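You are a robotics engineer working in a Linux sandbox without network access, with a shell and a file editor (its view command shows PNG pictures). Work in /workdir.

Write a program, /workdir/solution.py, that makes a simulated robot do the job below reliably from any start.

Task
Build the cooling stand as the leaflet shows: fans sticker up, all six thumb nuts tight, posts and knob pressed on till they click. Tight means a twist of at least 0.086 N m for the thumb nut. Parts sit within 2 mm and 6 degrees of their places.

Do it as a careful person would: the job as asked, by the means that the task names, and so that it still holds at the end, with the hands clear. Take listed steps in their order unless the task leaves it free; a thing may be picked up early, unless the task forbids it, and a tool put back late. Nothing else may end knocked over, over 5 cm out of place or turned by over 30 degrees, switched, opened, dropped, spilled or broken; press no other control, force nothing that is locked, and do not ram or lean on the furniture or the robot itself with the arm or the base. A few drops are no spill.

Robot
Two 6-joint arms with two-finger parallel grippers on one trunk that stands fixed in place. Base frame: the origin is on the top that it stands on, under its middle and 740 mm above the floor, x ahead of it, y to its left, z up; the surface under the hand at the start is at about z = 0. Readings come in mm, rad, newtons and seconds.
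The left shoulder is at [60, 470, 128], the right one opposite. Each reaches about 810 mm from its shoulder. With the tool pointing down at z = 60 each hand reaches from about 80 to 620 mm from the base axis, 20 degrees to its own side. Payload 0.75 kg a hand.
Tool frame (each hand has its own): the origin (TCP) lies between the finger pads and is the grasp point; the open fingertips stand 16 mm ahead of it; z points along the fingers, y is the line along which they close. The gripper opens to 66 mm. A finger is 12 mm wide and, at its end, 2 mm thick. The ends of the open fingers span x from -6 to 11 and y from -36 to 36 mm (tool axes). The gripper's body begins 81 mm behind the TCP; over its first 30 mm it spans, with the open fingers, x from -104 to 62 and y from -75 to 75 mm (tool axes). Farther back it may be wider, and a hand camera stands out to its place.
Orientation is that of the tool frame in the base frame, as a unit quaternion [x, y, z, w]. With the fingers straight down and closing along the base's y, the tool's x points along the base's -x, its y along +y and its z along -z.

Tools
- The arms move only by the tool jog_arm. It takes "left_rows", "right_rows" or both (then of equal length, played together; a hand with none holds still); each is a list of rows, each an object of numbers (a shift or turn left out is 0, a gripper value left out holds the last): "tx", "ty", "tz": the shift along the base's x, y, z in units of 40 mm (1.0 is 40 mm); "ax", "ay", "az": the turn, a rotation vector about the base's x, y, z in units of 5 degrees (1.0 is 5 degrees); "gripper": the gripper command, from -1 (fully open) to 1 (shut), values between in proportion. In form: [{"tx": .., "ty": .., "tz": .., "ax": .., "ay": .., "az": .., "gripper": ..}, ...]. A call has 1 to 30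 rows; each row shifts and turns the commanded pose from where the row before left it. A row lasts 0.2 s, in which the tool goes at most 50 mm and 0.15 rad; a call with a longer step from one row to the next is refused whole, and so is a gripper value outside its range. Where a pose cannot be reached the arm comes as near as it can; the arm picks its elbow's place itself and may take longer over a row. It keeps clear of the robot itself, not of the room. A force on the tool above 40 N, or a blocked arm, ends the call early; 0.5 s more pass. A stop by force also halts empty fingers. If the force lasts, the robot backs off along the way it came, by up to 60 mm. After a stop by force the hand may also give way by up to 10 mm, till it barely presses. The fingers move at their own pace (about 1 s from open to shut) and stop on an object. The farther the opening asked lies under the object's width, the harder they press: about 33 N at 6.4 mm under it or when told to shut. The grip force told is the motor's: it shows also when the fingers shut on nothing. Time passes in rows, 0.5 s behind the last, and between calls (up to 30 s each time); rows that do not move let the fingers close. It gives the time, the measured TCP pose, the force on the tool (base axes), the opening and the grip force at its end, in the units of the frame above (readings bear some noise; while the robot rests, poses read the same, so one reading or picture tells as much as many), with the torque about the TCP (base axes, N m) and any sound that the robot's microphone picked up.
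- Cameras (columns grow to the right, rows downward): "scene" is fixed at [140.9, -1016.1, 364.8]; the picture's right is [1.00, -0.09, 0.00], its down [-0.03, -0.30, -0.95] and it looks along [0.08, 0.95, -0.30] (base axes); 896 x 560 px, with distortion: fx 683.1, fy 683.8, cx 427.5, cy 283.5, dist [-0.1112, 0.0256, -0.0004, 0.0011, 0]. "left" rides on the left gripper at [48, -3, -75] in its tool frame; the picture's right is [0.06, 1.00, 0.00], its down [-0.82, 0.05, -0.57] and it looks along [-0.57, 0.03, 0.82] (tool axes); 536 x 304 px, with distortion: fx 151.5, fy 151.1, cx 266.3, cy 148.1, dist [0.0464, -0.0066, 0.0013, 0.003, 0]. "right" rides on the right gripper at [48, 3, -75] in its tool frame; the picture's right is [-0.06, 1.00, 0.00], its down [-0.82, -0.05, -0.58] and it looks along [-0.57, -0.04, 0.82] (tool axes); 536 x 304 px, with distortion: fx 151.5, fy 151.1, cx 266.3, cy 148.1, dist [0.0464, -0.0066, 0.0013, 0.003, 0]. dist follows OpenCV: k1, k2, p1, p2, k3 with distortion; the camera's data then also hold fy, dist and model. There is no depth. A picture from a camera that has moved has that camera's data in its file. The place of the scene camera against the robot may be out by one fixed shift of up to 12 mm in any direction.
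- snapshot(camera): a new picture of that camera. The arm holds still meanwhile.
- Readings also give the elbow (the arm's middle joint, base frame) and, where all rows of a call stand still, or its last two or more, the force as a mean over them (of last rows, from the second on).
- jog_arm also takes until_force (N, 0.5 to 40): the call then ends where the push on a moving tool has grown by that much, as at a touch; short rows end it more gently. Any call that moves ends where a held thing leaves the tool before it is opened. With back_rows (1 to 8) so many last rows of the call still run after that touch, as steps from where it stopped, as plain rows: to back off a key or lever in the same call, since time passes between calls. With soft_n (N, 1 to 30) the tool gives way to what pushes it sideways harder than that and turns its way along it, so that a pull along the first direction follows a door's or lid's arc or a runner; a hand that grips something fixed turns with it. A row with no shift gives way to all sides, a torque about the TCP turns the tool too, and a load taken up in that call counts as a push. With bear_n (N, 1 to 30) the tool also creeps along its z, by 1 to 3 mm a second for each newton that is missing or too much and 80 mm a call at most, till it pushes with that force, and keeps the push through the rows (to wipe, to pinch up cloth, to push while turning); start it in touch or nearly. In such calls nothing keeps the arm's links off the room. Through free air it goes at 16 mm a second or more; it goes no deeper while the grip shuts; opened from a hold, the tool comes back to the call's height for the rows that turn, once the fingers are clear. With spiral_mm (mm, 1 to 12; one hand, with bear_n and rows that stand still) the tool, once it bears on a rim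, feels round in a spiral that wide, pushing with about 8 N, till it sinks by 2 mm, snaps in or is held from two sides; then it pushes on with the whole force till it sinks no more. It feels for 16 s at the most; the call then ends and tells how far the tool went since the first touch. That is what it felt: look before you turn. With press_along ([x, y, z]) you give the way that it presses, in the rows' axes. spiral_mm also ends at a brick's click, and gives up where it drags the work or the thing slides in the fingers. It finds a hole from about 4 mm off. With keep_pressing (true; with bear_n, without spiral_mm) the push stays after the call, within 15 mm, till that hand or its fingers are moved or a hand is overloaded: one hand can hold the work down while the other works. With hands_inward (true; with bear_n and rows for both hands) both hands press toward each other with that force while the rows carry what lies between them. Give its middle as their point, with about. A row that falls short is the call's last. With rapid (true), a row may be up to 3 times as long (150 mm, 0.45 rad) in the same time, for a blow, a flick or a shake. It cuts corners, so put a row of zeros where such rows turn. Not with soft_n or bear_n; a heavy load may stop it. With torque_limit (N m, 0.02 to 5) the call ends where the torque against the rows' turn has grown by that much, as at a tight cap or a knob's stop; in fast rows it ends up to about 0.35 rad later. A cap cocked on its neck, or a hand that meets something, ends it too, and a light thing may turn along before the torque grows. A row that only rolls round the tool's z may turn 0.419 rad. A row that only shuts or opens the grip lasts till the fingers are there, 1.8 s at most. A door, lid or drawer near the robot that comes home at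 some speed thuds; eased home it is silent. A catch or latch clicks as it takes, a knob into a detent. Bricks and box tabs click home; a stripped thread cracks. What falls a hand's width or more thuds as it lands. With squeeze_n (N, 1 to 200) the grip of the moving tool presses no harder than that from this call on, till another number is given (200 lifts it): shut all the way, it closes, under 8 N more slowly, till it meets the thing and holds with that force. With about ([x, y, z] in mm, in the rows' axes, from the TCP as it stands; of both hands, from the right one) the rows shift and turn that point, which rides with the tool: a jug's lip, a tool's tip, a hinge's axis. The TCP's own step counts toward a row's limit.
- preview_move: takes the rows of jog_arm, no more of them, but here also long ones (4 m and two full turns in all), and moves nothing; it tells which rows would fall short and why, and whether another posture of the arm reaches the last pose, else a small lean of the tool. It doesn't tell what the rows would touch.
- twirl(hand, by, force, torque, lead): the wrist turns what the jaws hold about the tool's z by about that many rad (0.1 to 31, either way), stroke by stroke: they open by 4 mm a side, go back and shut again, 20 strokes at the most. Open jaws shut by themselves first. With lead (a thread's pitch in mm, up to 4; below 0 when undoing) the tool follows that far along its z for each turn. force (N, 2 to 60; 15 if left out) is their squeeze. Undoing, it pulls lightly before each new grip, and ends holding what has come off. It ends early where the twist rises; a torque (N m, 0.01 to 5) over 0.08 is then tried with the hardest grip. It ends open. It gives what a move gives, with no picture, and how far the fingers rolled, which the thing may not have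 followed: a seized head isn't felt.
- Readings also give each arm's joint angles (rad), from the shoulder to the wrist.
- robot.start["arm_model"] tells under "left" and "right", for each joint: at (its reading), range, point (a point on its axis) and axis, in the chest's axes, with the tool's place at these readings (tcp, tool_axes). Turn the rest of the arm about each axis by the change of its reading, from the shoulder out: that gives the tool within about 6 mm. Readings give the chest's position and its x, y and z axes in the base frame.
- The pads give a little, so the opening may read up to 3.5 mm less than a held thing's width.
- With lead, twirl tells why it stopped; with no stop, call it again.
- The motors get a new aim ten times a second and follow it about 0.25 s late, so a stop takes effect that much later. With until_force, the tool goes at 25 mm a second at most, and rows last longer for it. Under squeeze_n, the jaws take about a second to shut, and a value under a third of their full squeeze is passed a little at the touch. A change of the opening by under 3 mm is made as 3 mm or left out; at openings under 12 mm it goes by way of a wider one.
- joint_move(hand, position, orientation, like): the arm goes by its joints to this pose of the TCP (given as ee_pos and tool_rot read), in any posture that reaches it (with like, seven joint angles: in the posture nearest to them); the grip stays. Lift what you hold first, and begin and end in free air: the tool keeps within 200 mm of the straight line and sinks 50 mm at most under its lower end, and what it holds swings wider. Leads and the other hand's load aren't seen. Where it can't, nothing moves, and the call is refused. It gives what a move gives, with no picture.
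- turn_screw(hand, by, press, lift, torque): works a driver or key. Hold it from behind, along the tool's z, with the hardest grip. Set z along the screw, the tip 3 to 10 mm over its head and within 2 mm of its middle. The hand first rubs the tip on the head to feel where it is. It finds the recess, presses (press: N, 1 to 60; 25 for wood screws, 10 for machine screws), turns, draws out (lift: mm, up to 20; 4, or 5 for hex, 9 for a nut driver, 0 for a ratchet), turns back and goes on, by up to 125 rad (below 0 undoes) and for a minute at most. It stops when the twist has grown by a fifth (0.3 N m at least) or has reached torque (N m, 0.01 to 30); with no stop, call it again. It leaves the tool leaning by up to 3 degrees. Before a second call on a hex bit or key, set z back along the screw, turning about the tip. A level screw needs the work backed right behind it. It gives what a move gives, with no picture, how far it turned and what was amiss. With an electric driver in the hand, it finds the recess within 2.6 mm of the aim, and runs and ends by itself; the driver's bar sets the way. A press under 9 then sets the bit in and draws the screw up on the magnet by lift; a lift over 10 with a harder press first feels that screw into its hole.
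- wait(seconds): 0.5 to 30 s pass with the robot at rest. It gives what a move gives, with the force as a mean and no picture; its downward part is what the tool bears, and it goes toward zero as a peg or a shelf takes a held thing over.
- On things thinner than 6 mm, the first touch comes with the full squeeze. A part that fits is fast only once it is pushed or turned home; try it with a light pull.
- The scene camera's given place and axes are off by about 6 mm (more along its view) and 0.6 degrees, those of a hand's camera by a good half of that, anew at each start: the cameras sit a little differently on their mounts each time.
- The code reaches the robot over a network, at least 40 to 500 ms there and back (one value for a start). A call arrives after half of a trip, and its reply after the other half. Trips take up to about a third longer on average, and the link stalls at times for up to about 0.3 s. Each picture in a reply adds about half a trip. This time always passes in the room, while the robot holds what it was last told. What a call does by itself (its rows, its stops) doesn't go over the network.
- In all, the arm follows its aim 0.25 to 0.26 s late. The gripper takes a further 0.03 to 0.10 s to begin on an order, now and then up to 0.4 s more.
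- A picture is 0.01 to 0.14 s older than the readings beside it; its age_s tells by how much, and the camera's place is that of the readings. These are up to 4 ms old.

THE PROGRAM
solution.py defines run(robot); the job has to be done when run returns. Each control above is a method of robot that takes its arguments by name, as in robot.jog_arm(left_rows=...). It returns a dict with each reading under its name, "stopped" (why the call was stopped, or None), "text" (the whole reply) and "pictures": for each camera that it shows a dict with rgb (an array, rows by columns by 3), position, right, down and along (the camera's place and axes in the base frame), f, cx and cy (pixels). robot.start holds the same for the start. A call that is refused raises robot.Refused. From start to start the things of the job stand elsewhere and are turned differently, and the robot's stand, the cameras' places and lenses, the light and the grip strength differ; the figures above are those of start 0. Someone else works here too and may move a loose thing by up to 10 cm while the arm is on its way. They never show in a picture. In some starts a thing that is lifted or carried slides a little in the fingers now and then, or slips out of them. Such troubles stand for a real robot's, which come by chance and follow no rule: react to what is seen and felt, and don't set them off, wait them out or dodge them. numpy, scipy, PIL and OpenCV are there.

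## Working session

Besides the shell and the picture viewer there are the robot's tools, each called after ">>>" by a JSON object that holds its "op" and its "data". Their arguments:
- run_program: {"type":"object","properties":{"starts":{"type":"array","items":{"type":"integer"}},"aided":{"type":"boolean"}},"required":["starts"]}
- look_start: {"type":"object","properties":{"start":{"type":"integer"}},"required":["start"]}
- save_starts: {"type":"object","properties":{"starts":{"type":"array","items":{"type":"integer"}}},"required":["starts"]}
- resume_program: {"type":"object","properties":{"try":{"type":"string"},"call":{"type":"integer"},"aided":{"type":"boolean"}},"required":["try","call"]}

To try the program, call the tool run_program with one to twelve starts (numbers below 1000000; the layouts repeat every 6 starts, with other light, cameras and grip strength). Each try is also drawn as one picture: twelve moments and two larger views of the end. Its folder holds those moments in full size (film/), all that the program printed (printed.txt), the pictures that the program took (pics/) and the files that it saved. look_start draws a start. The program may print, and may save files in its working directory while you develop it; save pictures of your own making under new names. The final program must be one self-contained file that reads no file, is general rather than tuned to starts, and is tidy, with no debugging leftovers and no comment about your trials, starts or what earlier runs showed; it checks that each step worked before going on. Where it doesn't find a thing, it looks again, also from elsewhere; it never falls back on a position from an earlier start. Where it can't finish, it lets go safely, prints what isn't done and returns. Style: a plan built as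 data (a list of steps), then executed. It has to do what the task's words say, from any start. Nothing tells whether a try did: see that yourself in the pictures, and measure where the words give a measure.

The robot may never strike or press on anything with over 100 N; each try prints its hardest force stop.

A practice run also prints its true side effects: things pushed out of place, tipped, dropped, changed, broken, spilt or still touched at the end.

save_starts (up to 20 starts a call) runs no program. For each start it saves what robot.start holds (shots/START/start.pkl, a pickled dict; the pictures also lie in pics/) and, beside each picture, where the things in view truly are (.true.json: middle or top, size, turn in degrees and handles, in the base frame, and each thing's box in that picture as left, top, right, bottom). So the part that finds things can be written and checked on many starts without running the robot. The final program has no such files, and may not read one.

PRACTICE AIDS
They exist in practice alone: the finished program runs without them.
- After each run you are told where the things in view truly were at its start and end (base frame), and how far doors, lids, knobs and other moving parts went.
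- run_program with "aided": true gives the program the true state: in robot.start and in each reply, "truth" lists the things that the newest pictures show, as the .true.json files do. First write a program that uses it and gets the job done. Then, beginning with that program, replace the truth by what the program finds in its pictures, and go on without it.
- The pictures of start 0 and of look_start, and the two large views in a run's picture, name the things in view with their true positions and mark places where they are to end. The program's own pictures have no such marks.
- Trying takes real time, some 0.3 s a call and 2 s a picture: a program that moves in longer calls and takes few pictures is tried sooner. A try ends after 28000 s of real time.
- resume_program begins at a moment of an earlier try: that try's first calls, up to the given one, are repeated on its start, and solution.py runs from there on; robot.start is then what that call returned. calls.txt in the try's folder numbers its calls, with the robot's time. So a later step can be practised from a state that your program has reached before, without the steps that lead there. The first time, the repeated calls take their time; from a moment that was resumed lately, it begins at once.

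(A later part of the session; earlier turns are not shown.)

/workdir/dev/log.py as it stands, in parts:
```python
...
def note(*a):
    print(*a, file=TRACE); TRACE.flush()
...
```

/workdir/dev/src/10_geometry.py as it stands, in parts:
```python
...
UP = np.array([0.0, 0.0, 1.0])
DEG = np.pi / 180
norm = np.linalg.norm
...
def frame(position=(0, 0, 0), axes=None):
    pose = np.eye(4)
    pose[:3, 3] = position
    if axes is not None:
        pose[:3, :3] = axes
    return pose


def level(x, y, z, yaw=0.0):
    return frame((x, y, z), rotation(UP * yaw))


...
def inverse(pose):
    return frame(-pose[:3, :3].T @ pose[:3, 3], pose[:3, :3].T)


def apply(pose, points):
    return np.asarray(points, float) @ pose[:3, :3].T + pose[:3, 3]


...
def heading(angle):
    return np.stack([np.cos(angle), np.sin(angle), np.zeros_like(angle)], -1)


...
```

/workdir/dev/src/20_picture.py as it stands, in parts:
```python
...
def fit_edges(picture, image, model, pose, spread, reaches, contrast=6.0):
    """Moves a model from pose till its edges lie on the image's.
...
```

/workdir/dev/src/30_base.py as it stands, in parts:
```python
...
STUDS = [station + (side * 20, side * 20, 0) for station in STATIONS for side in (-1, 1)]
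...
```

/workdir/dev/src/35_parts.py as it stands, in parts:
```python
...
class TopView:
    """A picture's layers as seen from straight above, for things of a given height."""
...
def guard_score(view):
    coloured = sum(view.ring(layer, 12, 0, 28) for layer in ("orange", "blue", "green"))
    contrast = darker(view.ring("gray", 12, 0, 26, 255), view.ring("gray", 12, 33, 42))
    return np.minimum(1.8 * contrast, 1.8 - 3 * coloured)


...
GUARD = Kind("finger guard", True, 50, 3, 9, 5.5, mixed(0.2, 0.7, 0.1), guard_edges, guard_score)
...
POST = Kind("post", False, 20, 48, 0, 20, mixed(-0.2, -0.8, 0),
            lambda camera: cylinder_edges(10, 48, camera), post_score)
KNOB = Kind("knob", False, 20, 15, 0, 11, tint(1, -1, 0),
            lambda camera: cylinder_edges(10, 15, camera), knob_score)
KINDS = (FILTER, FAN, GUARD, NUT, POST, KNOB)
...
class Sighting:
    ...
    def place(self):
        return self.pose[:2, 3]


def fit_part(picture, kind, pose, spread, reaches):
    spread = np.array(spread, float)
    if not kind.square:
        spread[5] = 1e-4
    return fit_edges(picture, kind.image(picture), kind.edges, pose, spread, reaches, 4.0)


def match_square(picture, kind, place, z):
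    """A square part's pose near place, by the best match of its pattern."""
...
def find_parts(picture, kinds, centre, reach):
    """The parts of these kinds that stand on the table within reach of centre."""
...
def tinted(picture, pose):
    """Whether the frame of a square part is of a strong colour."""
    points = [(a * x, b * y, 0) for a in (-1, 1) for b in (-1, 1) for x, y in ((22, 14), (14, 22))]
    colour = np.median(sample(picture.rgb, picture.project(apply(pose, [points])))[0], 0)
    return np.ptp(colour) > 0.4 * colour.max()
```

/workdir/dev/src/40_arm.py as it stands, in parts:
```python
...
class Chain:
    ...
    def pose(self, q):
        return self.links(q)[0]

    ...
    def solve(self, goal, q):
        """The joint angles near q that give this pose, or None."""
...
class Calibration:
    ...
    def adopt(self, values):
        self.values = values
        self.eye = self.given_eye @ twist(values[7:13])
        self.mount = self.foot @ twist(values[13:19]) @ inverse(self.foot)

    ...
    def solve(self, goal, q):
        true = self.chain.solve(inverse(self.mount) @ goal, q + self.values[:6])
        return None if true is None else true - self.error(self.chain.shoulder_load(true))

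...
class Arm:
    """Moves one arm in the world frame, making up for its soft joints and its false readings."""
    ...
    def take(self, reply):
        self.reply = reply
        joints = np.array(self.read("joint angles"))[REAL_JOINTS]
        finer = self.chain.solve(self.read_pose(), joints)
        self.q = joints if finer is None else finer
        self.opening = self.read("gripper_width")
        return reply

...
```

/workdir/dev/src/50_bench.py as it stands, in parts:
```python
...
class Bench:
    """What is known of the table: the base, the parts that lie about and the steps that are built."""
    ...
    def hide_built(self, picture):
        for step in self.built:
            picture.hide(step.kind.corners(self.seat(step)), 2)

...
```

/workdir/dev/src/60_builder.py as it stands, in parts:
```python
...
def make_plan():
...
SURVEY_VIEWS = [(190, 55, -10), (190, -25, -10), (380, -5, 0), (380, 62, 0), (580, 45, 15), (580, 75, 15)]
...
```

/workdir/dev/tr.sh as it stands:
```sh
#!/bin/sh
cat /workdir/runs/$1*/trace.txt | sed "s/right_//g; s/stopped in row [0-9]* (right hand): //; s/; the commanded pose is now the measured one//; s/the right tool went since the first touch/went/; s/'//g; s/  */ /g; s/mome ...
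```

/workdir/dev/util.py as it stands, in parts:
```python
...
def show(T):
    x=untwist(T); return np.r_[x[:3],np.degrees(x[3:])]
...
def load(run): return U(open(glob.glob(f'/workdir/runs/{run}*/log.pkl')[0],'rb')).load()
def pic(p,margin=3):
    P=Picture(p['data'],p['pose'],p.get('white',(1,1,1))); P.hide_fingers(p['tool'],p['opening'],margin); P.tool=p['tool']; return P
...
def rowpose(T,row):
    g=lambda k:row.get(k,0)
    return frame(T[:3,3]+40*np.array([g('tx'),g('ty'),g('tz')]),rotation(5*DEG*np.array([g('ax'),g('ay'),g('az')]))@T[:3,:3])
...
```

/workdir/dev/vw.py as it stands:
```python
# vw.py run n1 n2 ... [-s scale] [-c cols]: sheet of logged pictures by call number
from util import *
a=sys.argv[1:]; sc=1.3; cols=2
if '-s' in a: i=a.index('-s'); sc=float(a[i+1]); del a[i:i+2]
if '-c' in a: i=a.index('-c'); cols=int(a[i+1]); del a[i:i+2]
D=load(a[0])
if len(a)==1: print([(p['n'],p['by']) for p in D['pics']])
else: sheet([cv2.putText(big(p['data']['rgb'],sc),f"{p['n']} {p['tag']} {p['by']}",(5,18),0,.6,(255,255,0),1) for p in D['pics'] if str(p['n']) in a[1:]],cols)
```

```bash
cd /workdir/dev; ./tr.sh 018_start1 | grep -v settle | sed 's/{}//; s/\[ /[/g' | cut -c1-170
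```

```text
thumb nut 1 423
 grasp right thumb nut [371.8 -242.65 12.16] [36.1 0. ]
 grip 434 0 -> 13.6 27.7 tool [372.14 -242.42 19.63]
 picked [1.33 0. 7.62 0.07 0.32 0. ]
 held 438 [1.3 0.88 7.62 0.07 0.32 0. ] 0.46 11.0
 base [252.99 -206.57 28.12 -0. -0.02 -87.19] 0.98
 TAP 446 [0 0] from [0.56 0.36] to [-0.29 0.46 -2.52] then [-0.57 0.38 -4.18] F [1.7 2.3 -1.9 0. ] 
 TAP 450 [0.8 0. ] from [0.57 -0.32] to [-0.31 -0.47 -0.55] then [-0.34 -0.39 -0.66] F [1.5 5.1 2.2 -0.04] 
 TAP 456 [-0.8 0. ] from [-0.74 0.09] to [-0.59 0.18 -2.32] then [-0.72 0.61 -4.21] F [-0.6 -1.3 -4.4 0. ] 
 TAP 463 [0. 0.8] from [0.16 0.41] to [-1.19 0.17 -2.2 ] then [-1.16 0.92 -3.99] F [-2.1 -1.7 -4.7 -0.03] 
 TAP 468 [0. -0.8] from [0.06 -1.05] to [-0.53 -1.34 -0.25] then [-0.22 -1.51 -0.25] F [-1.2 -1. -0.6 0.03] 
 TAP 475 [1.6 0. ] from [1.39 -0.63] to [1.09 -1.59 -0.16] then [1.46 -1.8 -0.08] F [0.5 4.6 -0.1 -0.02] 
 TAP 481 [-1.6 0. ] from [-1.64 0.12] to [-2.82 0.14 -0.42] then [-2.82 0.14 -0.42] F [-1.5 -0.1 -0.6 -0.03] 
 TAP 488 [0. 1.6] from [-0.56 1.72] to [-0.84 1.36 -0.87] then [-1.08 1.09 -1.36] F [-3. -5.6 -2.5 -0.03] 
 TAP 495 [0. -1.6] from [0.67 -1.91] to [0.53 -1.73 -0.39] then [0.53 -1.73 -0.49] F [-0.6 0.1 0.5 -0.02] 
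 TAP 500 [2.4 0. ] from [2.57 0.14] to [2.26 0.08 -0.26] then [2.76 0.05 -0.38] F [1.8 6. 3. -0.03] 
 TAP 507 [-2.4 0. ] from [-2.63 -0.43] to [-2.84 -0.38 -0.44] then [-2.79 -0.47 -0.44] F [-1.7 -4.8 -1. 0.02] 
 TAP 512 [0. 2.4] from [0.13 2.55] to [0.42 2.15 -0.61] then [1.51 1.98 -0.56] F [0.8 2.3 2.3 0. ] 
 TAP 516 [0. -2.4] from [-0.06 -2.66] to [-0.48 -2.82 -0.64] then [-0.35 -3.08 -0.74] F [-3.3 -6.7 -1.7 0. ] 
 TAP 524 [-0.27 0.27] from [0.26 -0.33] to [0.44 -0.57 -0.46] then [0.58 -0.83 -0.46] F [-1.2 0.2 0.1 0. ] 
 TAP 530 [0 0] from [0.28 -0.86] to [-0.38 -0.58 -0.74] then [-0.2 -0.5 -0.74] F [0.8 1.1 0.5 0.06] 
 TAP 534 [0.8 0. ] from [0.57 -0.08] to [0.1 -0. -0.64] then [-0.04 0.04 -0.64] F [-4. -6.1 -3.2 0.01] 
 TAP 538 [-0.8 0. ] from [-0.74 0.3 ] to [-1.38 0.52 -3.34] then [-1.42 0.77 -4.63] F [-3.7 -5.3 -3.6 0.04] 
 turn 1.3 539 J6 76 at [-0.29 -0.65 2.84] F [0.2 -0.7 1.1 0. ] w 13.4 28.2 
 turn 2.6 540 J6 149 at [-1.05 -0.2 2.99] F [-2.4 -5.5 -4.2 0.02] w 13.4 28.3 
 grip 541 24 -> 24.5 0.1 tool [242.86 -113.14 77.21]
 open 541 J6 149 at [-1.31 -0.13 3.11] F [-3.37 -5.92 -2.81 0.06] w 24.5 0.1 
 truth [([247.0, -109.0, 64.0], -13.0, 0)]
 back 543 J6 -149 at [-0.76 0.75 3.08] F [0. -0.3 -0.3 0. ] w 24.5 0.0 
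 grip 547 0 -> 14.0 13.4 tool [243.75 -111.97 73.91]
 shut 548 J6 -149 at [0.14 -0.39 -0.18] F [0.11 -1.18 -0.13 0.03] w 13.9 13.4 
 turn 3.9 549 J6 -75 at [-0.62 -0.63 -0.24] F [0.3 2.6 -0.2 0.08] w 13.7 13.4 
 turn 5.2 550 J6 0 at [-1.1 -0.1 -0.35] F [-1.6 -1.6 0. 0.07] w 13.7 12.7 
 turn 6.5 551 J6 74 at [-0.46 0.59 -0.45] F [0.1 -0.5 0.1 0.11] w 13.7 13.0 
 turn 7.7 552 J6 147 at [0.63 0.13 -1.05] F [-2.7 -3.5 0.1 0.03] w 13.7 13.2 
 grip 553 24 -> 23.7 0.1 tool [243.83 -111.9 73.37]
 open 553 J6 147 at [0.24 -0.43 -0.72] F [-0.85 -1.59 -0.94 0. ] w 23.7 0.1 
 truth [([247.0, -109.0, 63.0], 62.0, 0)]
 back 555 J6 -149 at [1.85 0.19 -0.89] F [2.3 3.4 -0.1 -0.06] w 23.7 0.1 
 grip 559 0 -> 13.7 13.9 tool [243.84 -111.77 72.51]
 shut 560 J6 -148 at [0.36 -0.38 -1.58] F [1.38 -0.86 -0.02 0. ] w 13.7 13.4 
 turn 9.0 561 J6 -74 at [-0.61 -0.85 -1.73] F [-2.5 -7.9 -1.5 -0.02] w 13.7 13.5 
 turn 10.4 562 J6 1 at [-1.08 0.11 -1.75] F [-0.7 -0.8 -0.2 0.08] w 13.7 13.4 
 turn 11.7 563 J6 76 at [-0.42 0.72 -2.2 ] F [-1. -2. 0.3 0.01] w 13.7 13.5 
 turn 12.9 564 J6 147 at [0.36 0.21 -2.23] F [-4.1 -7.5 0.1 -0.02] w 13.7 13.4 
 grip 565 24 -> 23.7 0.0 tool [243.2 -111.2 71.95]
 open 565 J6 147 at [0.58 0.45 -2.14] F [-2.98 -5.88 -0.48 0.04] w 23.7 0.0 
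 truth [([247.0, -109.0, 63.0], 134.0, 0)]
 back 567 J6 -149 at [2. 0.76 -2.41] F [0.6 0.8 -0.7 -0.06] w 23.7 0.1 
 grip 571 0 -> 13.7 13.2 tool [244.87 -111.37 72.55]
 shut 572 J6 -148 at [1.19 -1.12 -1.54] F [4.31 4.7 1.78 0.04] w 13.7 13.5 
 turn 14.2 573 J6 -74 at [-0.82 -1.73 -1.77] F [2. 3.4 1.2 -0.01] w 13.7 13.7 
 turn 15.5 574 J6 2 at [-2. -0.03 -2.17] F [2.4 4.5 4.2 0.01] w 13.7 13.7 
 turn 16.8 575 J6 76 at [-0.73 1.54 -2.38] F [1.5 0.9 4.7 -0.01] w 13.7 13.5 
 turn 18.1 576 J6 148 at [1.17 0.62 -2.75] F [3.4 4. 2.9 0. ] w 13.7 13.7 
 grip 577 24 -> 23.7 0.1 tool [242.99 -109.89 71.4 ]
 open 577 J6 148 at [1.65 1.23 -2.69] F [3.5 5.55 2.37 0.04] w 23.7 0.1 
 truth [([247.0, -109.0, 62.0], -154.0, 0)]
 back 579 J6 -149 at [1.45 1.6 -2.5 ] F [-2.6 -6.7 -2.5 -0.07] w 23.7 0.0 
 grip 581 0 -> 13.7 13.0 tool [244.32 -111.76 71.59]
 shut 582 J6 -149 at [0.59 -0.8 -2.51] F [2.42 3.74 -0.05 0. ] w 13.7 13.5 
 turn 19.4 583 J6 -74 at [-0.58 -1.29 -2.56] F [-2.5 -10.4 -0.1 -0.02] w 13.7 13.2 
 turn 20.7 584 J6 2 at [-1.24 0.24 -3.75] F [0.9 -0.9 -0.5 0. ] w 13.7 13.8 
 turn 22.0 585 J6 75 at [-0.43 0.72 -4.46] F [-1.4 -5.5 2.7 -0.07] w 13.7 13.0 
 turn 23.2 586 J6 147 at [1.26 0.66 -4.21] F [0.1 0.2 1.9 0.14] w 13.7 13.2 
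 grip 587 24 -> 23.4 0.0 tool [241.06 -109.7 69.9 ]
 open 587 J6 147 at [0.94 3.04 -4.2 ] F [-3.47 -4.89 1.03 -0.06] w 23.4 0.0 
 truth [([247.0, -109.0, 62.0], -80.0, 0)]
 back 589 J6 -149 at [1.64 1.45 -3.75] F [-2.6 -4.7 -0.4 -0.03] w 23.7 0.1 
 grip 593 0 -> 13.7 13.6 tool [244.6 -111.55 73.22]
 shut 594 J6 -148 at [0.9 -0.96 -0.88] F [2.92 4.06 0.95 0.04] w 13.7 13.4 
 turn 24.5 595 J6 -74 at [-0.77 -1.43 -1.58] F [2.4 4.4 3.9 0.03] w 13.7 13.3 
 turn 25.8 596 J6 0 at [-1.5 -0.19 -2.13] F [-0.5 -2.1 -0.3 0.08] w 13.7 13.4 
 turn 27.1 597 J6 75 at [-0.57 1.26 -2.19] F [2.4 1.9 2.5 -0.01] w 13.7 13.5 
 turn 28.4 598 J6 148 at [0.88 0.55 -2.63] F [0.1 -1.3 1.6 -0.01] w 13.7 13.3 
 grip 599 24 -> 23.7 0.0 tool [243.34 -110.38 71.43]
 open 599 J6 148 at [1.37 0.7 -2.66] F [-0.21 -0.3 0.71 0. ] w 23.7 0.0 
 truth [([247.0, -109.0, 61.0], -10.0, 0)]
 back 601 J6 -149 at [3.06 0.95 -3.26] F [0.5 2.6 0.9 -0.04] w 23.7 0.0 
 grip 604 0 -> 13.7 13.7 tool [244.46 -111.66 73.18]
 shut 605 J6 -149 at [0.74 -0.87 -0.91] F [0.27 -1.05 -0.16 0. ] w 13.7 14.0 
 turn 29.7 606 J6 -74 at [-0.73 -1.46 -1.96] F [-0.8 -2.3 -0.3 0.1] w 13.7 14.3 
 turn 31.0 607 J6 1 at [-1.38 -0. -2.62] F [1.2 0. 1.3 0.11] w 13.7 14.2 
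 turn 32.3 608 J6 74 at [-0.34 0.73 -2.83] F [-3.6 -5.4 2.1 0. ] w 13.7 14.4 
 turn 33.6 609 J6 147 at [0.9 0.3 -3.18] F [-2.1 -5.7 1.9 0.02] w 13.7 14.9 
 grip 610 24 -> 23.7 0.0 tool [243.56 -110.48 70.98]
 open 610 J6 147 at [1.38 0.46 -3.11] F [-2.66 -5.06 0.78 0.01] w 23.7 0.0 
 truth [([247.0, -109.0, 60.0], 63.0, 0)]
 back 612 J6 -149 at [2.54 1.07 -3.06] F [-1.9 -0.6 -0.6 -0.01] w 23.7 0.1 
 grip 616 0 -> 13.7 13.6 tool [244.61 -111.47 73.07]
 shut 617 J6 -148 at [0.98 -0.93 -1.02] F [0.76 0.25 2.02 0.07] w 13.7 13.7 
 turn 34.9 618 J6 -73 at [-0.8 -1.55 -1.23] F [-2.5 -6.3 2.2 0.01] w 13.7 14.3 
 turn 36.2 619 J6 2 at [-1.54 0.13 -2.17] F [1.2 0.3 2.3 0.09] w 13.7 13.7 
 turn 37.5 620 J6 76 at [-0.35 1. -2.51] F [0.8 0.5 4.5 0.04] w 13.7 14.1 
 turn 38.7 621 J6 148 at [0.9 0.49 -2.75] F [-8.1 -13.3 0.6 0.01] w 13.7 13.7 
 grip 622 24 -> 23.7 0.1 tool [244.35 -111.19 71.79]
 open 622 J6 148 at [1.11 -0.57 -2.3 ] F [-6.47 -14.01 -2.95 -0.03] w 23.7 0.1 
 truth [([247.0, -109.0, 60.0], 135.0, 0)]
 back 624 J6 -149 at [2.62 0.45 -2.47] F [-0.7 0.4 1.3 -0.05] w 23.7 0.3 
 grip 628 0 -> 13.7 13.9 tool [244.87 -111.16 72.23]
 shut 629 J6 -148 at [1.38 -1.02 -1.86] F [4.15 4.99 3.46 -0.05] w 13.7 13.2 
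 turn 40.0 630 J6 -74 at [-2.44 -7.98 -2.05] F [0.4 -9. 0.1 0.11] w 10.5 14.1 
```

```bash
cd /workdir/dev; for r in 2 3; do ./tr.sh 017_start$r | grep -v "settle\|grasp\|base\|grip" | sed 's/{}//; s/\[ /[/g; s/{stops so.*//; s/, stops so.*//; s/TAP [0-9]* \[[^]]*\] //; s/ then/>/; s/ to \[[^]]*\]//' | awk '/from/{sub(/F \[.*/,"")} {print}' | cut -c1-90 | awk '/snap/{s=1} /^post|^knob/{s=0} {if(s<2)print; if(s)s++}' | paste -sd' ' | sed 's/  */ /g; s/\(post [14]\|knob 1\)/\n&/g'; done
```

```text
post 1 39 picked [0.63 0. -3.78 -0.45 0.12 -0. ] held 54 [1.16 -0.09 -3.78 -0.42 -0.73 0. ] 0.88 44.0 from [0.2 0.38]> [-0.9 -0.05 -2.99] from [0.58 0.07]> [0.86 -0.55 0.56] from [-0.81 -0.53]> [-1.22 -0.09 -5.34] from [-0.78 0.93]> [-0.79 0.25 -4.1 ] from [0.85 -1.98]> [0.47 -1.79 0.71] from [1.53 -0.11]> [1.56 -0.37 0.41] from [-1.46 0.08]> [-2.17 -0.33 0.5 ] from [0.15 1.75]> [-0.03 1.42 0.46] from [0.29 -1.41]> [0.61 -1.63 0.44] from [2.35 -0.28]> [2.18 -0.47 0.32] from [-2.26 0.24]> [-2.69 -0.36 0.52] from [-0.21 2.18]> [-0.21 2.73 0.4 ] from [-0.19 -2.37]> [-1.14 -2.87 0.43] from [-0.35 0.14]> [-0.13 -0.1 -3.25] sink 135 0 2.74 [0.02 0.27 -5.99] [6.1 8. -0.1 0.02] sink 136 0 2.56 [-0.28 -0.52 -8.55] [-1.2 -0.8 -1.5 -0.02] sink 137 0 -0.09 [-0.2 -0.44 -8.46] [6.1 7. 2.4 -0.03] sink 138 4 0.18 [-0.34 -0.39 -8.64] [4.1 6.9 6.6 0.02] sink 139 8 -0.11 [-0.62 -0.38 -8.53] [-4.3 -3.6 5.4 0. ] sink 140 12 0.31 [-1.25 -0.33 -8.84] [1.5 3. 13.6 0.01] sink 141 16 1.12 [-1.26 -0.35 -9.96] [-0.1 1.1 14.6 0.01] {heard: snap} 
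knob 1 152 picked [-0.61 0. 4.05 -0.06 -0.18 0. ] held 168 [-0.98 -0.19 4.05 -0.06 -0.18 0. ] 0.5 20.0 from [0.21 0.46]> [0.71 0.13 0.77] from [1.09 -0.13]> [1.62 -0.55 0.53] from [-0.74 -0.3 ]> [-0.85 -0.15 -5.77] from [0.29 0.83]> [-0.82 -0.06 -3.36] from [-0.36 -0.61]> [-0.96 -0.18 -4.93] from [1.2 -0.14]> [1.39 -0.12 0.78] from [-1.84 -0.07]> [-1.23 -0.15 -0.41] from [-0.1 1.53]> [0.19 1.54 0.46] from [-0.3 -1.48]> [0.18 -1.58 0.65] from [2.08 -0.01]> [2.46 0.14 0.64] from [-2.59 -0.23]> [-2.51 0. 0.61] from [0.2 1.43]> [0.48 1.74 0.51] from [0.02 -2.17]> [-0.01 -2.3 0.63] from [-0.35 -0.28]> [-1.02 -0.21 -6.12] sink 256 0 1.51 [-0.43 -0.13 -7.62] [1.3 2.3 0.4 0.02] sink 257 0 0.89 [-0.48 -0.05 -8.51] [1.3 2.9 3.2 0. ] sink 258 0 0.18 [-0.56 -0.07 -8.69] [0.7 -0.2 5.9 -0.02] sink 259 4 0.0 [-0.52 -0.16 -8.69] [0.8 2.8 8. -0.05] sink 260 8 1.0 [-0.79 -0.06 -9.69] [0.2 -0.7 8.1 0.02] {heard: snap 
post 4 271 picked [0.7 0. -2.4 -0.01 -0.05 0. ] held 285 [1.44 -0.1 -2.4 0.02 -0.77 0. ] 0.92 49.0 from [0.07 -0.11]> [2.44 0.41 0.46] from [0.23 -0.33]> [-1.82 0.47 -5.58] sink 296 0 1.7 [-0.59 0.16 -7.34] [-2.8 0.6 -2. 0.02] sink 297 0 0.31 [-0.54 0.07 -7.65] [-0.9 3.1 10.4 0.02] sink 298 4 0.36 [0.23 0.16 -8.01] [-0.3 -0.2 9.4 -0.05] sink 299 8 1.43 [-0.93 0.29 -9.44] [-1.3 -1.9 14.4 -0.03] {heard: snap

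post 1 39 picked [0.42 0. -4.71 0.11 0.04 0. ] held 54 [0.42 1.08 -4.7 0.12 0.32 0. ] 0.94 47.0 from [0.64 0.09]> [0.44 0.83 -0.81] from [-0.51 0.38]> [-1.09 0.37 -2.27] from [-0.1 -0.02]> [-1.77 -0.03 -6.4 ] from [-0.18 0.47]> [-1.46 0.39 -4.37] from [0.25 -0.86]> [-0.99 -0.11 -5.36] from [1.74 0.07]> [0.82 -0.25 -0.7 ] from [-1.65 0.31]> [-1.94 -0.02 -0.78] from [0.31 1.56]> [-0.41 0.58 -1.5 ] from [-0.3 -1.31]> [-0.36 -1.39 -0.89] from [2.58 1.01]> [2.53 0.3 -1.08] from [-2.57 0.23]> [-3.38 0.72 -0.77] from [0.7 2.75]> [-0.1 2.49 -0.75] from [-0.52 -2.38]> [-0.74 -1.77 -0.68] from [-0.3 -0.15]> [-0.71 -0.23 -3.83] sink 139 0 1.73 [-0.37 -0.02 -5.56] [0.4 1.3 -1.3 -0.01] sink 140 0 1.9 [-0.36 -0.24 -7.46] [-0.4 -1.7 -4.3 0. ] sink 141 0 1.9 [-0.76 -0.36 -9.36] [-3.8 -6.7 -4.9 0.04] sink 142 0 0.28 [-0.55 -0.1 -9.65] [1.3 2.3 0.9 0.03] sink 143 4 1.2 [-1.3 0.13 -10.85] [3.5 5. 5.3 0. ] {heard: snap} 
knob 1 158 picked [-2.16 0. 5.73 -0.44 22.34 -0.09] held 176 [-1.71 0.87 5.54 -0.44 22.34 -0.09] 0.52 21.0 from [0.31 0.07]> [1.4 -0.12 1.18] from [0.96 0.08]> [1.76 -0.21 1.08] from [-0.37 -0.97]> [0.14 -0.92 1.25] from [-0.01 0.67]> [1.54 1.06 0.53] from [0.29 -1.5 ]> [1.08 -1.81 0.86] from [1.53 0.09]> [2.22 0.1 0.24] from [-1.33 -0.36]> [-1.06 0.45 -4.23] from [0.5 0.76]> [-0.67 0.62 -3.6 ] from [0.35 -1.47]> [1.35 -0.69 0.11] from [2.64 0.14]> [2.88 0.38 -0.48] from [-2.68 -0.31]> [-1.54 -0.2 1.13] from [-0.4 2.37]> [0.15 0.86 -1.66] from [-0.36 -2.83]> [0.74 -2.98 0.27] from [-0.3 0.75]> [0.16 0.4 -3.6 ] sink 259 0 0.17 [0.16 0.42 -3.76] [-2.9 -3.7 3.8 0. ] sink 260 4 0.19 [0.28 0.37 -3.94] [-3.2 -5.5 6.5 0.03] sink 261 8 0.74 [0.66 0.47 -4.69] [-0.8 -3.8 8.5 0.11] sink 262 8 0.0 [0.66 0.48 -4.69] [-4.4 -4.8 3.8 0.07] sink 263 12 0.29 [0.66 0.38 -4.98] [-0.4 -1.5 11.7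 0.09] sink 264 16 0.31 [0.22 0.09 -5.28] [-0.7 0.9 18.9 0.01] sink 265 20 5.22 [-2.6 0.21 -10.5 ] [4.7 2.2 16.3 0.02] stop the right arm stopped: the force on the tool passed its limit at 48 N (the readings 
post 4 270 picked [0.48 0. -4.4 0.02 -0.04 -0. ] held 284 [0.19 0.93 -4.4 0.07 0.32 0. ] 0.84 42.0 from [-0.21 0.36]> [-2.21 0.49 -5.48] from [-0.27 -0.22]> [-2.12 0.71 -6.29] sink 299 0 1.87 [-1.02 0.53 -8.19] [1.3 2.1 3.1 -0.02] sink 300 0 1.16 [-0.6 0.52 -9.35] [2.5 1.5 6.6 -0.05] sink 301 0 1.28 [-0.96 0.32 -10.64] [-3.3 -5.3 1.4 -0.03] {heard: snap
```

```bash
cd /workdir/dev
cat > a37.py <<'E'
from util import *
for run in ('017_start2',):
    D=load(run)
    class Rb: start=D['start']
    a=Arm(Rb,'right'); aim=a.chain.home; prev=None; k=0
    for e in D['log']:
        r=e['r']
        if e['name']=='joint_move' and e['k']['hand']=='right': aim=frame(e['k']['position'],Rotation.from_quat(e['k']['orientation']).as_matrix())
        if e['name']!='jog_arm' or 'right_rows' not in e['k']: continue
        q0=a.q.copy(); A0=a.chain.solve(aim,q0); As=[]
        for row in e['k']['right_rows']: aim=rowpose(aim,row); As.append(a.chain.solve(aim,q0))
        a.take(r)
        if 55<e['n']<100:
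            print(e['n'],e['where'][2][:6].ljust(6),len(As),'e0',((A0-q0)*1e3).round().astype(int),'peak',((As[-2]-q0)*1e3).round().astype(int),'moved',((a.q-q0)*1e3).round().astype(int),'F',np.round(r['right_mean force'] if 'right_mean force' in r else r['right_wrist_force']))
E
python3 a37.py
python3 - <<'E'
from util import *
D=load('018_start1'); pl=make_plan()
for p in D['pics']:
    if p['by'] in('screw','prepare','get_in'):
        P=pic(p); b=Bench([]); b.base=p['base']; b.built=pl[:9]; b.hide_built(P)
        f=fit_edges(P,P.gray,base_edges,p['base'],(3,3,.5,.002,.002,.02),(5,3,2,1.5)); st=apply(f.pose,STUDS[0])
        print(p['n'],np.degrees(p['q'][5]).round(),show(f.pose),round(f.support,2),f.matched,'stud',st,'in tool',apply(inverse(p['tool']),st+UP*34))
E
```

```text
57 settle 4 e0 [  4  -7 -16  -7  10   4] peak [ 12  16   8 -14 -22  15] moved [  9   8  17  -5 -27  10] F [-1. -2. -3.]
58 settle 4 e0 [ -1  -9 -16  -5  10   1] peak [ -6  -8 -16  -5   9   2] moved [-5  0 -1  0  1 -3] F [-1. -3. -4.]
59 settle 4 e0 [  3  -8 -16  -5   8   4] peak [  2  -8 -16   1   9   2] moved [ 0  1 -3  9  2 -3] F [-6. -6. -5.]
60 settle 4 e0 [  2  -9 -13 -12   7   5] peak [  2  -8 -16 -17  15   2] moved [ 0 -1  2 -5 -1 -1] F [-2. -3. -4.]
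61 tap    5 e0 [  2  -7 -18  -9  12   3] peak [  2  23 -16  -8  10   2] moved [ 0 10 -2 -1  4  0] F [2. 2. 0.]
62 tap    4 e0 [  2  -5 -14  -6   6   2] peak [  2  16 -16  -8  10   2] moved [0 4 1 0 0 0] F [2. 4. 0.]
63 up     4 e0 [  2  -5 -18  -7  10   2] peak [  2 -39 -16  -8  10   2] moved [  0 -15   3   0  -6  -1] F [ 7. 10.  3.]
64 settle 4 e0 [  2  -7 -19  -8  16   2] peak [  2  -8 -28  -3  18  11] moved [ 0  1 -9  0  9  2] F [1. 3. 0.]
65 settle 4 e0 [  2  -9 -12  -7   5   5] peak [ 2 -8 -3 -2  0 10] moved [ 0 -1  7  2 -7  1] F [ 1.  1. -2.]
66 tap    5 e0 [  2  -7 -16  -8  11   5] peak [  2  24 -15  -7   9   3] moved [ 0  7 -1 -1  1  0] F [-0.  2.  2.]
67 tap    4 e0 [  2   0 -14  -6   8   3] peak [  2  16 -15  -7   9   3] moved [ 0 -1  2 -1 -2  0] F [-5. -8. -2.]
68 up     4 e0 [  2   0 -17  -7  12   3] peak [  2 -31 -15  -7   9   3] moved [ 0 -7 -3 -1  3  0] F [-0.  1. -1.]
69 settle 4 e0 [  2  -7 -12  -7   6   3] peak [  9  -8  -1 -14   1   3] moved [ 2  0 12 -3 -8 -2] F [ 0. -0. -4.]
70 settle 4 e0 [  4  -8 -19  -7  14   5] peak [  2  -8 -27   0  19  11] moved [-1 -2 -5  3  7  5] F [2. 3. 0.]
71 settle 4 e0 [  3  -6 -15  -7   8   2] peak [  2  -8 -16  -1   5   3] moved [ 0  0 -1  0  1  0] F [ 1.  2. -0.]
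72 settle 4 e0 [  2  -8 -14  -5   8   3] peak [  2  -8 -16  -1   9   3] moved [0 0 0 0 0 0] F [ 0.  2. -1.]
73 tap    5 e0 [  3  -8 -15  -5   9   3] peak [  2  24 -16  -7   9   3] moved [ 0 13 -2  2  1 -1] F [-0.  1. -0.]
74 tap    4 e0 [  2  -6 -14  -9   8   4] peak [  2  16 -16  -7   9   3] moved [-1  8 -1  1 -1 -3] F [1. 4. 0.]
75 up     4 e0 [  3  -9 -15  -8  10   6] peak [  2 -45 -16  -7   9   3] moved [ -1 -19  -1  -2   4   0] F [-1.  1. -2.]
76 settle 4 e0 [  3  -8 -14  -5   6   3] peak [ 12  -8 -16 -14   3  11] moved [ 3 -1  1 -4 -3 -2] F [-2. -2. -3.]
77 settle 4 e0 [  5  -7 -17  -7  11  10] peak [  4  -8 -16   2  10  15] moved [ 0 -1  1  2 -1  5] F [-2. -2. -4.]
78 settle 4 e0 [  4  -6 -17  -4  10   6] peak [  4  -8 -16   1   4   5] moved [-1 -1  0  6 -7  0] F [ 4.  6. -2.]
79 settle 4 e0 [  5  -7 -16  -8  15   5] peak [  4  -8 -16  -2  20   5] moved [-1  2 -2  3 10 -1] F [-3. -2. -3.]
80 tap    5 e0 [  4 -10 -14  -8   6   6] peak [  4  25 -16  -7  10   5] moved [-1 14  1 -1 -3 -1] F [-0. -1. -1.]
81 tap    4 e0 [  4  -6 -16  -6  13   6] peak [  4  16 -16  -7  10   5] moved [-1  3  1  1 -2 -1] F [2. 5. 2.]
82 up     4 e0 [  4  -4 -17  -8  12   6] peak [  4 -42 -16  -7  10   5] moved [  1 -17   0   0  -1   1] F [4. 8. 1.]
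83 settle 4 e0 [  3  -8 -16  -7  11   3] peak [  4  -8 -16 -17  16   5] moved [-1  0  0 -7  5 -1] F [4. 5. 0.]
84 settle 4 e0 [  4  -8 -15  -6   6   6] peak [  4  -8 -16  -1   2   5] moved [-1 -1  0  6 -7 -3] F [-1. -0. -2.]
85 settle 4 e0 [  4  -7 -16 -10  13   7] peak [  4  -8 -16 -13  17   5] moved [-2  1 -2 -2  6 -1] F [4. 6. 1.]
86 settle 4 e0 [  5  -9 -14  -7   7   6] peak [ 13  -8 -16 -18   4  14] moved [ 3 -2  3 -8 -8  6] F [ 3.  5. -1.]
87 tap    5 e0 [  6  -6 -18  -6  16   4] peak [  4  25 -16  -7  10   5] moved [ 0  9 -3  1  5  0] F [-6. -6. -3.]
88 tap    4 e0 [  4  -1 -13  -8   5   4] peak [  4  16 -16  -7  10   5] moved [ 0  2 -3 -1  4  0] F [-3. -4. -3.]
89 up     4 e0 [  4  -3 -13  -6   7   4] peak [  4 -31 -16  -7  10   5] moved [-1 -4  0  1 -4 -1] F [ 2.  4. -1.]
90 settle 4 e0 [  5 -10 -16  -8  14   6] peak [ 12  -8 -26  -7  17   5] moved [ 3  0 -3  2  7 -4] F [-3. -2. -2.]
91 settle 4 e0 [  6  -8 -17  -9   6   9] peak [  5  -8 -16  -2   1  14] moved [ 0  0  1  0 -5  4] F [-1. -2. -2.]
92 settle 4 e0 [  5  -8 -17  -6   9   6] peak [  5  -8 -16  -2   5   5] moved [ 1  0 -2  0  2  1] F [-6. -9. -4.]
93 tap    5 e0 [  4  -8 -14  -5   7   4] peak [  5  25 -16  -7   9   5] moved [ 1  7  0 -3  1  4] F [-6. -9. -3.]
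94 tap    4 e0 [  4   0 -16  -4   9   1] peak [  5  16 -16  -7   9   5] moved [0 0 0 0 0 0] F [-2. -3. -1.]
95 up     4 e0 [  5  -1 -16  -7   9   5] peak [  5 -31 -16  -7   9   5] moved [ 0 -7 -1  1  1  0] F [-0.  0. -1.]
96 settle 4 e0 [  5  -7 -15  -8   8   5] peak [  5 -35   9  -2  -4   5] moved [  0  -9  18   3 -12  -1] F [ 3.  1. -2.]
97 settle 4 e0 [  5  -9 -15  -9  13   6] peak [  5  -9 -16 -13  18   5] moved [ 0  1 -2 -1  3  1] F [ 3.  3. -0.]
98 settle 4 e0 [  5 -10 -13  -8  11   4] peak [  5  -9 -16 -12  18   5] moved [ 0 -2  1  0  5  1] F [-1. -0. -2.]
99 settle 4 e0 [  5  -7 -16  -9   9   4] peak [  5  -9 -16  -7   4   5] moved [ 0  1 -2 -1 -1  1] F [ 1.  0. -2.]
436 2.0 [ 254.12 -206.44   28.      0.      0.    -87.25] 1.0 1.3000000000000003 stud [ 244.56 -111.79   28.  ] in tool [ 27.5  180.92 -16.65]
438 6.0 [ 253.47 -206.3    28.05    0.01    0.    -87.22] 0.95 18.05 stud [ 243.87 -111.65   28.05] in tool [-31.6  -21.15  30.47]
440 2.0 [ 252.99 -206.57   28.12   -0.     -0.02  -87.19] 0.98 45.0 stud [ 243.34 -111.93   28.09] in tool [ 1.27  1.07 27.68]
518 1.0 [ 252.63 -206.74   28.1    -0.     -0.02  -87.13] 0.89 39.0 stud [ 242.88 -112.11   28.08] in tool [ 2.83  5.2  21.67]
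542 149.0 [ 253.52 -206.66   27.32    0.01   -0.    -87.07] 0.77 27.0 stud [ 243.68 -112.04   27.33] in tool [ 0.94  1.24 15.5 ]
554 147.0 [ 253.22 -206.59   27.39   -0.03   -0.03  -87.13] 0.75 24.1 stud [ 243.48 -111.96   27.32] in tool [-0.01  0.38 11.76]
566 147.0 [ 253.42 -206.88   27.36   -0.03   -0.03  -87.11] 0.78 25.05 stud [ 243.64 -112.25   27.29] in tool [-0.87  1.29 10.39]
578 148.0 [ 253.47 -206.53   27.49   -0.04   -0.05  -87.12] 0.85 26.200000000000003 stud [ 243.7 -111.9   27.4] in tool [-2.03  1.13  9.92]
588 147.0 [ 253.55 -206.69   27.41   -0.06   -0.05  -87.1 ] 0.79 25.349999999999998 stud [ 243.75 -112.06   27.29] in tool [-2.38  3.19  8.47]
600 148.0 [ 253.36 -206.78   27.42    0.     -0.01  -87.11] 0.77 24.0 stud [ 243.59 -112.15   27.42] in tool [-1.66  1.05  9.89]
611 147.0 [ 253.13 -206.71   27.25    0.     -0.01  -87.12] 0.74 23.0 stud [ 243.37 -112.08   27.24] in tool [-1.67  0.67  9.42]
623 148.0 [ 253.54 -206.72   27.34    0.01   -0.    -87.11] 0.75 24.0 stud [ 243.75 -112.1    27.34] in tool [-0.85  0.04 10.34]
```

```bash
cd /workdir/dev; cat > a38.py <<'E'
from util import *
D=load('018_start1'); St=pickle.load(open('/workdir/runs/013_start1/states/423.pkl','rb'))
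class Rb: start=St['start']
a=Arm(Rb,'right'); a.calibration.adopt(St['right']['values']); stud=np.array([243.55,-112.05,0]); aim=St['right']['aim']
for e in D['log']:
    r=e['r']
    if e['name']=='joint_move' and e['k']['hand']=='right': aim=frame(e['k']['position'],Rotation.from_quat(e['k']['orientation']).as_matrix())
    if e['name']!='jog_arm' or 'right_rows' not in e['k']: continue
    for row in e['k']['right_rows']: aim=rowpose(aim,row)
    a.take(r); A=a.chain.solve(aim,a.q)
    if 566<e['n']<600 or e['n']>622:
        T=a.tool; s=apply(inverse(T),stud+UP*(T[2,3]-12))
        print(e['n'],e['where'][2][:6].ljust(6),'J6',round(np.degrees(a.q[5])),'stud in tool',s[:2],'z',round(T[2,3],1),'e',((A-a.q)*1e3).round().astype(int),'w',a.opening,round(r['t'],1))
E
python3 a38.py
```

```text
567 run    J6 -149 stud in tool [-1.07  1.99] z 71.7 e [ 11 -20  -7  -3   5  11] w 23.7 1064.6
568 settle J6 -148 stud in tool [-1.45  0.73] z 71.1 e [ 12 -25  -9   0   8  11] w 23.7 1066.1
569 settle J6 -148 stud in tool [-0.86  1.65] z 72.5 e [ 12 -23  -9  -3   9  15] w 23.7 1067.5
570 settle J6 -148 stud in tool [-0.47  1.62] z 72.5 e [ 10 -22  -8  -1   6  11] w 23.7 1068.9
571 g      J6 -148 stud in tool [-1.45 -0.05] z 72.6 e [ 16 -21  -9  -3   8  13] w 13.7 1070.2
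572 run    J6 -148 stud in tool [-1.45 -0.05] z 72.6 e [ 16 -21  -9  -3   8  13] w 13.7 1071.4
573 turn   J6 -74 stud in tool [-1.61 -0.23] z 72.3 e [ 10 -17 -15   2  12  13] w 13.7 1074.7
574 turn   J6 2 stud in tool [-1.95 -0.01] z 71.9 e [  8 -21 -10   7   5   5] w 13.7 1077.9
575 turn   J6 76 stud in tool [-1.87  0.4 ] z 71.7 e [ 11 -20 -11   0   5  13] w 13.7 1081.2
576 turn   J6 148 stud in tool [-1.42  0.26] z 71.3 e [ 10 -20 -11   3   6   7] w 13.7 1084.4
577 g      J6 148 stud in tool [-2.21  0.51] z 71.4 e [ 10 -20 -11   0   9   9] w 23.7 1085.5
579 run    J6 -149 stud in tool [-0.16  2.45] z 71.6 e [ 11 -19 -12  -3   9   9] w 23.7 1089.1
580 settle J6 -149 stud in tool [-0.24  0.94] z 71.7 e [ 12 -23 -12  -3  10  15] w 23.7 1090.5
581 g      J6 -149 stud in tool [-0.8  -0.15] z 71.6 e [ 16 -24 -12  -3  10  15] w 13.7 1092.0
582 run    J6 -149 stud in tool [-0.8  -0.15] z 71.6 e [ 16 -24 -12  -3  10  15] w 13.7 1093.2
583 turn   J6 -74 stud in tool [-1.15 -0.11] z 71.5 e [ 11 -15 -20   2  19  11] w 13.7 1096.5
584 turn   J6 2 stud in tool [-1.21 -0.27] z 70.3 e [  8 -24 -10   6   6   6] w 13.7 1099.7
585 turn   J6 75 stud in tool [-1.06  0.41] z 69.6 e [ 12 -24  -9   0   2  10] w 13.7 1103.0
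586 turn   J6 147 stud in tool [-1.59  0.3 ] z 69.9 e [ 10 -22  -8   1   5  19] w 13.7 1106.2
587 g      J6 147 stud in tool [-2.63  2.51] z 69.9 e [  6 -23  -7  -2   1  10] w 23.4 1107.2
589 run    J6 -149 stud in tool [-0.36  2.51] z 70.3 e [ 11 -21  -8  -5   6  16] w 23.7 1110.9
590 settle J6 -148 stud in tool [-0.5   2.34] z 71.0 e [ 10 -27 -11  -2  13  10] w 23.7 1112.3
591 settle J6 -148 stud in tool [-0.91  2.13] z 73.1 e [ 11 -23 -10  -4  12  14] w 23.7 1114.0
592 settle J6 -148 stud in tool [-0.45  0.79] z 72.8 e [ 11 -23 -11   1  10  10] w 23.7 1115.4
593 g      J6 -148 stud in tool [-1.21 -0.2 ] z 73.2 e [ 14 -23 -10   1   8  11] w 13.7 1117.4
594 run    J6 -148 stud in tool [-1.21 -0.2 ] z 73.2 e [ 14 -23 -10   1   8  11] w 13.7 1118.6
595 turn   J6 -74 stud in tool [-1.35 -0.41] z 72.5 e [ 12 -20 -17  -2  16  18] w 13.7 1121.9
596 turn   J6 0 stud in tool [-1.49 -0.03] z 72.0 e [ 10 -23 -11   3   9  12] w 13.7 1125.1
597 turn   J6 75 stud in tool [-1.58  0.17] z 71.9 e [  9 -24  -9   2   4   9] w 13.7 1128.4
598 turn   J6 148 stud in tool [-1.12  0.3 ] z 71.5 e [ 12 -26  -6  -2   0  14] w 13.7 1131.6
599 g      J6 148 stud in tool [-1.64  0.16] z 71.4 e [ 12 -26  -6  -3   3  15] w 23.7 1132.6
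624 run    J6 -149 stud in tool [-1.82  2.1 ] z 71.6 e [ 11 -24 -12  -3  18  10] w 23.7 1184.3
625 settle J6 -148 stud in tool [-1.   0.3] z 70.9 e [ 14 -29 -14  -3  17  17] w 23.7 1186.0
626 settle J6 -148 stud in tool [-1.24  0.55] z 72.2 e [ 14 -27 -14  -1  17  15] w 23.7 1187.4
627 settle J6 -148 stud in tool [-0.18  2.12] z 71.9 e [ 12 -26 -15  -6  18  15] w 23.7 1189.0
628 g      J6 -148 stud in tool [-1.61  0.14] z 72.2 e [ 18 -25 -14  -4  18  17] w 13.7 1190.7
629 run    J6 -148 stud in tool [-1.61  0.14] z 72.2 e [ 18 -25 -14  -4  18  17] w 13.7 1191.9
630 turn   J6 -74 stud in tool [-8.27 -0.25] z 72.0 e [ 21 -19 -23  14  17  18] w 10.5 1195.2
631 turn   J6 -37 stud in tool [-12.19   1.15] z 72.2 e [ 26 -16 -26  18  29 687] w 0.0 1197.4
```

```bash
cd /workdir/dev; cat > a39.py <<'E'
from util import *
import collections,time
for run in sys.argv[1:]:
    D=load(run); ps=[p for p in D['pics'] if p['by']=='survey'][:6]
    b=Bench([]); b.base=ps[0]['base']; out=[]
    for p,(reach,bearing,_) in zip(ps,SURVEY_VIEWS):
        c=np.array([60,-470])+reach*heading(np.array(bearing*DEG))[:2]
        f=find_parts(pic(p),KINDS,c,400); out.append(''.join(s.kind.name.split()[-1][:2]+' ' for s in f)); b.note(pic(p),KINDS,c,400)
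    print(run,collections.Counter(s.kind.name.split()[-1] for s in b.loose)); print('   ',' | '.join(out))
    print('   ',[(s.kind.name[-4:],tuple(s.place.round().astype(int).tolist()),round(float(s.support),2)) for s in b.loose if s.kind in (POST,GUARD,KNOB)])
E
python3 a39.py 014_start2 014_start3 014_start4 014_start5 013_start1 017_start0 017_start2 017_start3; python3 vw.py 014_start3 | cut -c1-500
```

```text
014_start2 Counter({'guard': 4, 'nut': 3, 'filter': 3, 'fan': 3, 'post': 2, 'knob': 1})
    fa fa fa gu gu gu po po kn  | gu gu po po  | gu gu nu  | fi fi fi fa fa kn  | fi fi fa fa nu nu kn  | fi fi fi fa fa fa kn 
    [('uard', (345, -438), 0.62), ('uard', (263, -438), 0.57), ('uard', (455, -518), 0.39), ('post', (367, -521), 1.0), ('post', (309, -525), 0.98), ('uard', (427, -437), 0.8), ('knob', (404, -60), 0.96)]
014_start3 Counter({'post': 4, 'filter': 3, 'fan': 3, 'guard': 1, 'nut': 1, 'knob': 1})
    fa fa gu po po po kn  | gu po po  | gu po  | fi fi fi fa fa fa  | fi fi fa fa nu kn  | fi fi fa fa kn 
    [('uard', (350, -402), 0.66), ('post', (336, -497), 1.0), ('post', (280, -469), 1.0), ('post', (201, -468), 1.0), ('post', (436, -402), 1.0), ('knob', (468, -71), 0.99)]
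014_start4 Counter({'post': 4, 'guard': 3, 'fan': 3, 'filter': 3, 'nut': 2, 'knob': 1})
    fa fa gu gu po po po po kn  | gu gu po po  | gu po  | fi fi fa fa nu kn  | fi fa fa nu kn  | fi fi fi fa fa fa kn 
    [('uard', (295, -416), 0.68), ('post', (343, -486), 0.95), ('uard', (213, -412), 0.48), ('post', (268, -512), 0.99), ('post', (212, -479), 1.0), ('uard', (377, -419), 0.66), ('post', (451, -490), 0.95), ('knob', (373, -58), 0.87)]
014_start5 Counter({'post': 4, 'nut': 3, 'filter': 3, 'fan': 3, 'guard': 2, 'knob': 1})
    fa gu gu po po po po kn  | gu po po po  | gu gu nu kn  | fi fi fi fa fa  | fi fi fi fa fa nu nu kn  | fi fi fa fa fa 
    [('uard', (341, -422), 0.61), ('post', (198, -474), 0.99), ('post', (185, -432), 0.97), ('post', (403, -517), 1.0), ('post', (286, -477), 0.99), ('uard', (423, -423), 0.79), ('knob', (421, -149), 0.93)]
013_start1 Counter({'guard': 3, 'post': 3, 'filter': 3, 'fan': 3, 'nut': 2, 'knob': 1})
    fa fa gu gu gu po po po kn  | gu po po  | gu po kn  | fi fi fa fa nu po  | fi fi fa nu kn  | fi fi fa fa fa 
    [('uard', (426, -439), 0.76), ('uard', (344, -429), 0.64), ('uard', (262, -419), 0.63), ('post', (259, -514), 1.0), ('post', (191, -442), 1.0), ('post', (443, -522), 0.95), ('knob', (447, -114), 1.0)]
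017_start0 Counter({'post': 3, 'fan': 3, 'filter': 3, 'nut': 3, 'guard': 2, 'knob': 1})
    fa fa gu gu po po po po kn  | gu po po  | gu gu gu kn  | fi fi fa fa fa gu nu po  | fi fi fa fa nu nu nu kn  | fi fi fi fa fa 
    [('uard', (348, -402), 0.67), ('post', (144, -360), 1.0), ('post', (355, -506), 1.0), ('post', (208, -454), 1.0), ('uard', (429, -391), 0.62), ('knob', (427, -121), 0.89)]
017_start2 Counter({'guard': 4, 'post': 3, 'fan': 3, 'filter': 3, 'nut': 2, 'knob': 1})
    fa fa fa gu gu gu po po kn  | gu gu po po po  | gu gu po  | fi fi fi fa fa kn  | fi fi fa fa nu nu kn  | fi fi fi fa fa fa kn 
    [('uard', (346, -437), 0.63), ('uard', (264, -438), 0.49), ('uard', (456, -518), 0.4), ('post', (367, -521), 1.0), ('post', (309, -525), 1.0), ('post', (267, -526), 0.94), ('uard', (427, -437), 0.75), ('knob', (404, -60), 0.93)]
017_start3 Counter({'post': 4, 'filter': 3, 'fan': 3, 'guard': 1, 'nut': 1, 'knob': 1})
    fa fa gu po po po kn  | gu po po  | gu po  | fi fi fi fa fa fa  | fi fi fa fa nu kn  | fi fi fa fa kn 
    [('uard', (350, -402), 0.68), ('post', (335, -497), 1.0), ('post', (280, -469), 1.0), ('post', (200, -468), 1.0), ('post', (436, -402), 0.98), ('knob', (468, -71), 0.99)]
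[(3, 'find_base'), (5, 'calibrate'), (7, 'calibrate'), (9, 'calibrate'), (11, 'calibrate'), (13, 'calibrate'), (15, 'calibrate'), (17, 'calibrate'), (19, 'calibrate'), (21, 'calibrate'), (23, 'calibrate'), (25, 'calibrate'), (27, 'calibrate'), (29, 'survey'), (31, 'survey'), (33, 'survey'), (35, 'survey'), (37, 'survey'), (39, 'survey'), (42, 'pick'), (49, 'measure'), (55, 'measure'), (60, 'measure'), (62, 'measure'), (68, 'measure'), (72, 'measure'), (74, 'measure'), (80, 'measure'), (84, 'meas
```

```bash
cd /workdir/dev; python3 vw.py 014_start3 29 31 33 35 -s 1.2; cat > a40.py <<'E'
from util import *
for run in sys.argv[1:]:
    D=load(run); ps=[p for p in D['pics'] if p['by']=='survey'][:3]
    b=[t for t in D['start']['truth'] if 'base' in t['name']][0]; M=ps[0]['base']@inverse(level(*b['centre'][:2],28,b['yaw']*DEG))
    for t in D['start']['truth']:
        if 'guard' in t['name']:
            c=apply(M,t['centre']); o=[]
            for p in ps:
                P=pic(p); V=TopView(P,c[:2],10); sc=guard_score(V); i=[np.abs(V.axes[k]-c[k]).argmin() for k in (1,0)]; s=sc[i[0]-4:i[0]+5,i[1]-4:i[1]+5].max()
                d=norm(c-P.pose[:3,3]); m,pose=match_square(P,GUARD,c[:2],12); f=fit_part(P,GUARD,pose,(3,3,1.5,.01,.01,.1),np.maximum(np.array([2,2,0])*P.focal[0]/d,1.5))
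                o.append(f'd{d:.0f} sc{s:.2f} m{m:.2f} su{f.support:.2f} n{f.matched:.0f} t{int(tinted(P,f.pose))}')
            print(run[-6:],c[:2].round(),' | '.join(o))
E
python3 a40.py 014_start3 014_start5 017_start0
```

```text
start3 [ 187. -388.] d320 sc0.75 m0.55 su0.70 n53 t0 | d346 sc0.57 m0.32 su0.16 n7 t0 | d360 sc-153.00 m0.00 su0.00 n0 t0
start3 [ 268. -394.] d339 sc0.62 m0.50 su0.87 n66 t0 | d348 sc0.57 m0.38 su0.20 n15 t0 | d328 sc-153.00 m0.00 su0.00 n0 t0
start3 [ 350. -402.] d377 sc0.82 m0.66 su1.00 n66 t0 | d368 sc0.77 m0.54 su0.94 n48 t0 | d314 sc0.56 m0.57 su0.79 n52 t0
start5 [ 259. -422.] d333 sc0.62 m0.48 su0.92 n70 t0 | d328 sc0.51 m0.34 su0.82 n62 t0 | d316 sc-153.00 m0.00 su0.00 n0 t0
start5 [ 341. -423.] d368 sc0.85 m0.64 su0.95 n72 t0 | d350 sc0.77 m0.56 su0.98 n51 t0 | d301 sc0.54 m0.54 su0.82 n40 t0
start5 [ 423. -425.] d416 sc0.94 m0.60 su1.00 n73 t0 | d388 sc-153.00 m0.07 su0.00 n0 t0 | d307 sc0.76 m0.87 su0.95 n72 t0
start0 [ 269. -412.] d342 sc0.69 m0.61 su0.96 n73 t0 | d343 sc0.55 m0.42 su0.43 n33 t0 | d324 sc-153.00 m0.00 su0.00 n0 t0
start0 [ 350. -400.] d375 sc0.85 m0.69 su0.97 n74 t0 | d371 sc0.77 m0.53 su0.93 n54 t0 | d316 sc0.56 m0.55 su0.76 n45 t0
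start0 [ 432. -389.] d423 sc-153.00 m0.54 su1.00 n38 t0 | d414 sc-153.00 m0.16 su0.00 n0 t0 | d329 sc0.70 m0.66 su0.95 n72 t0
```

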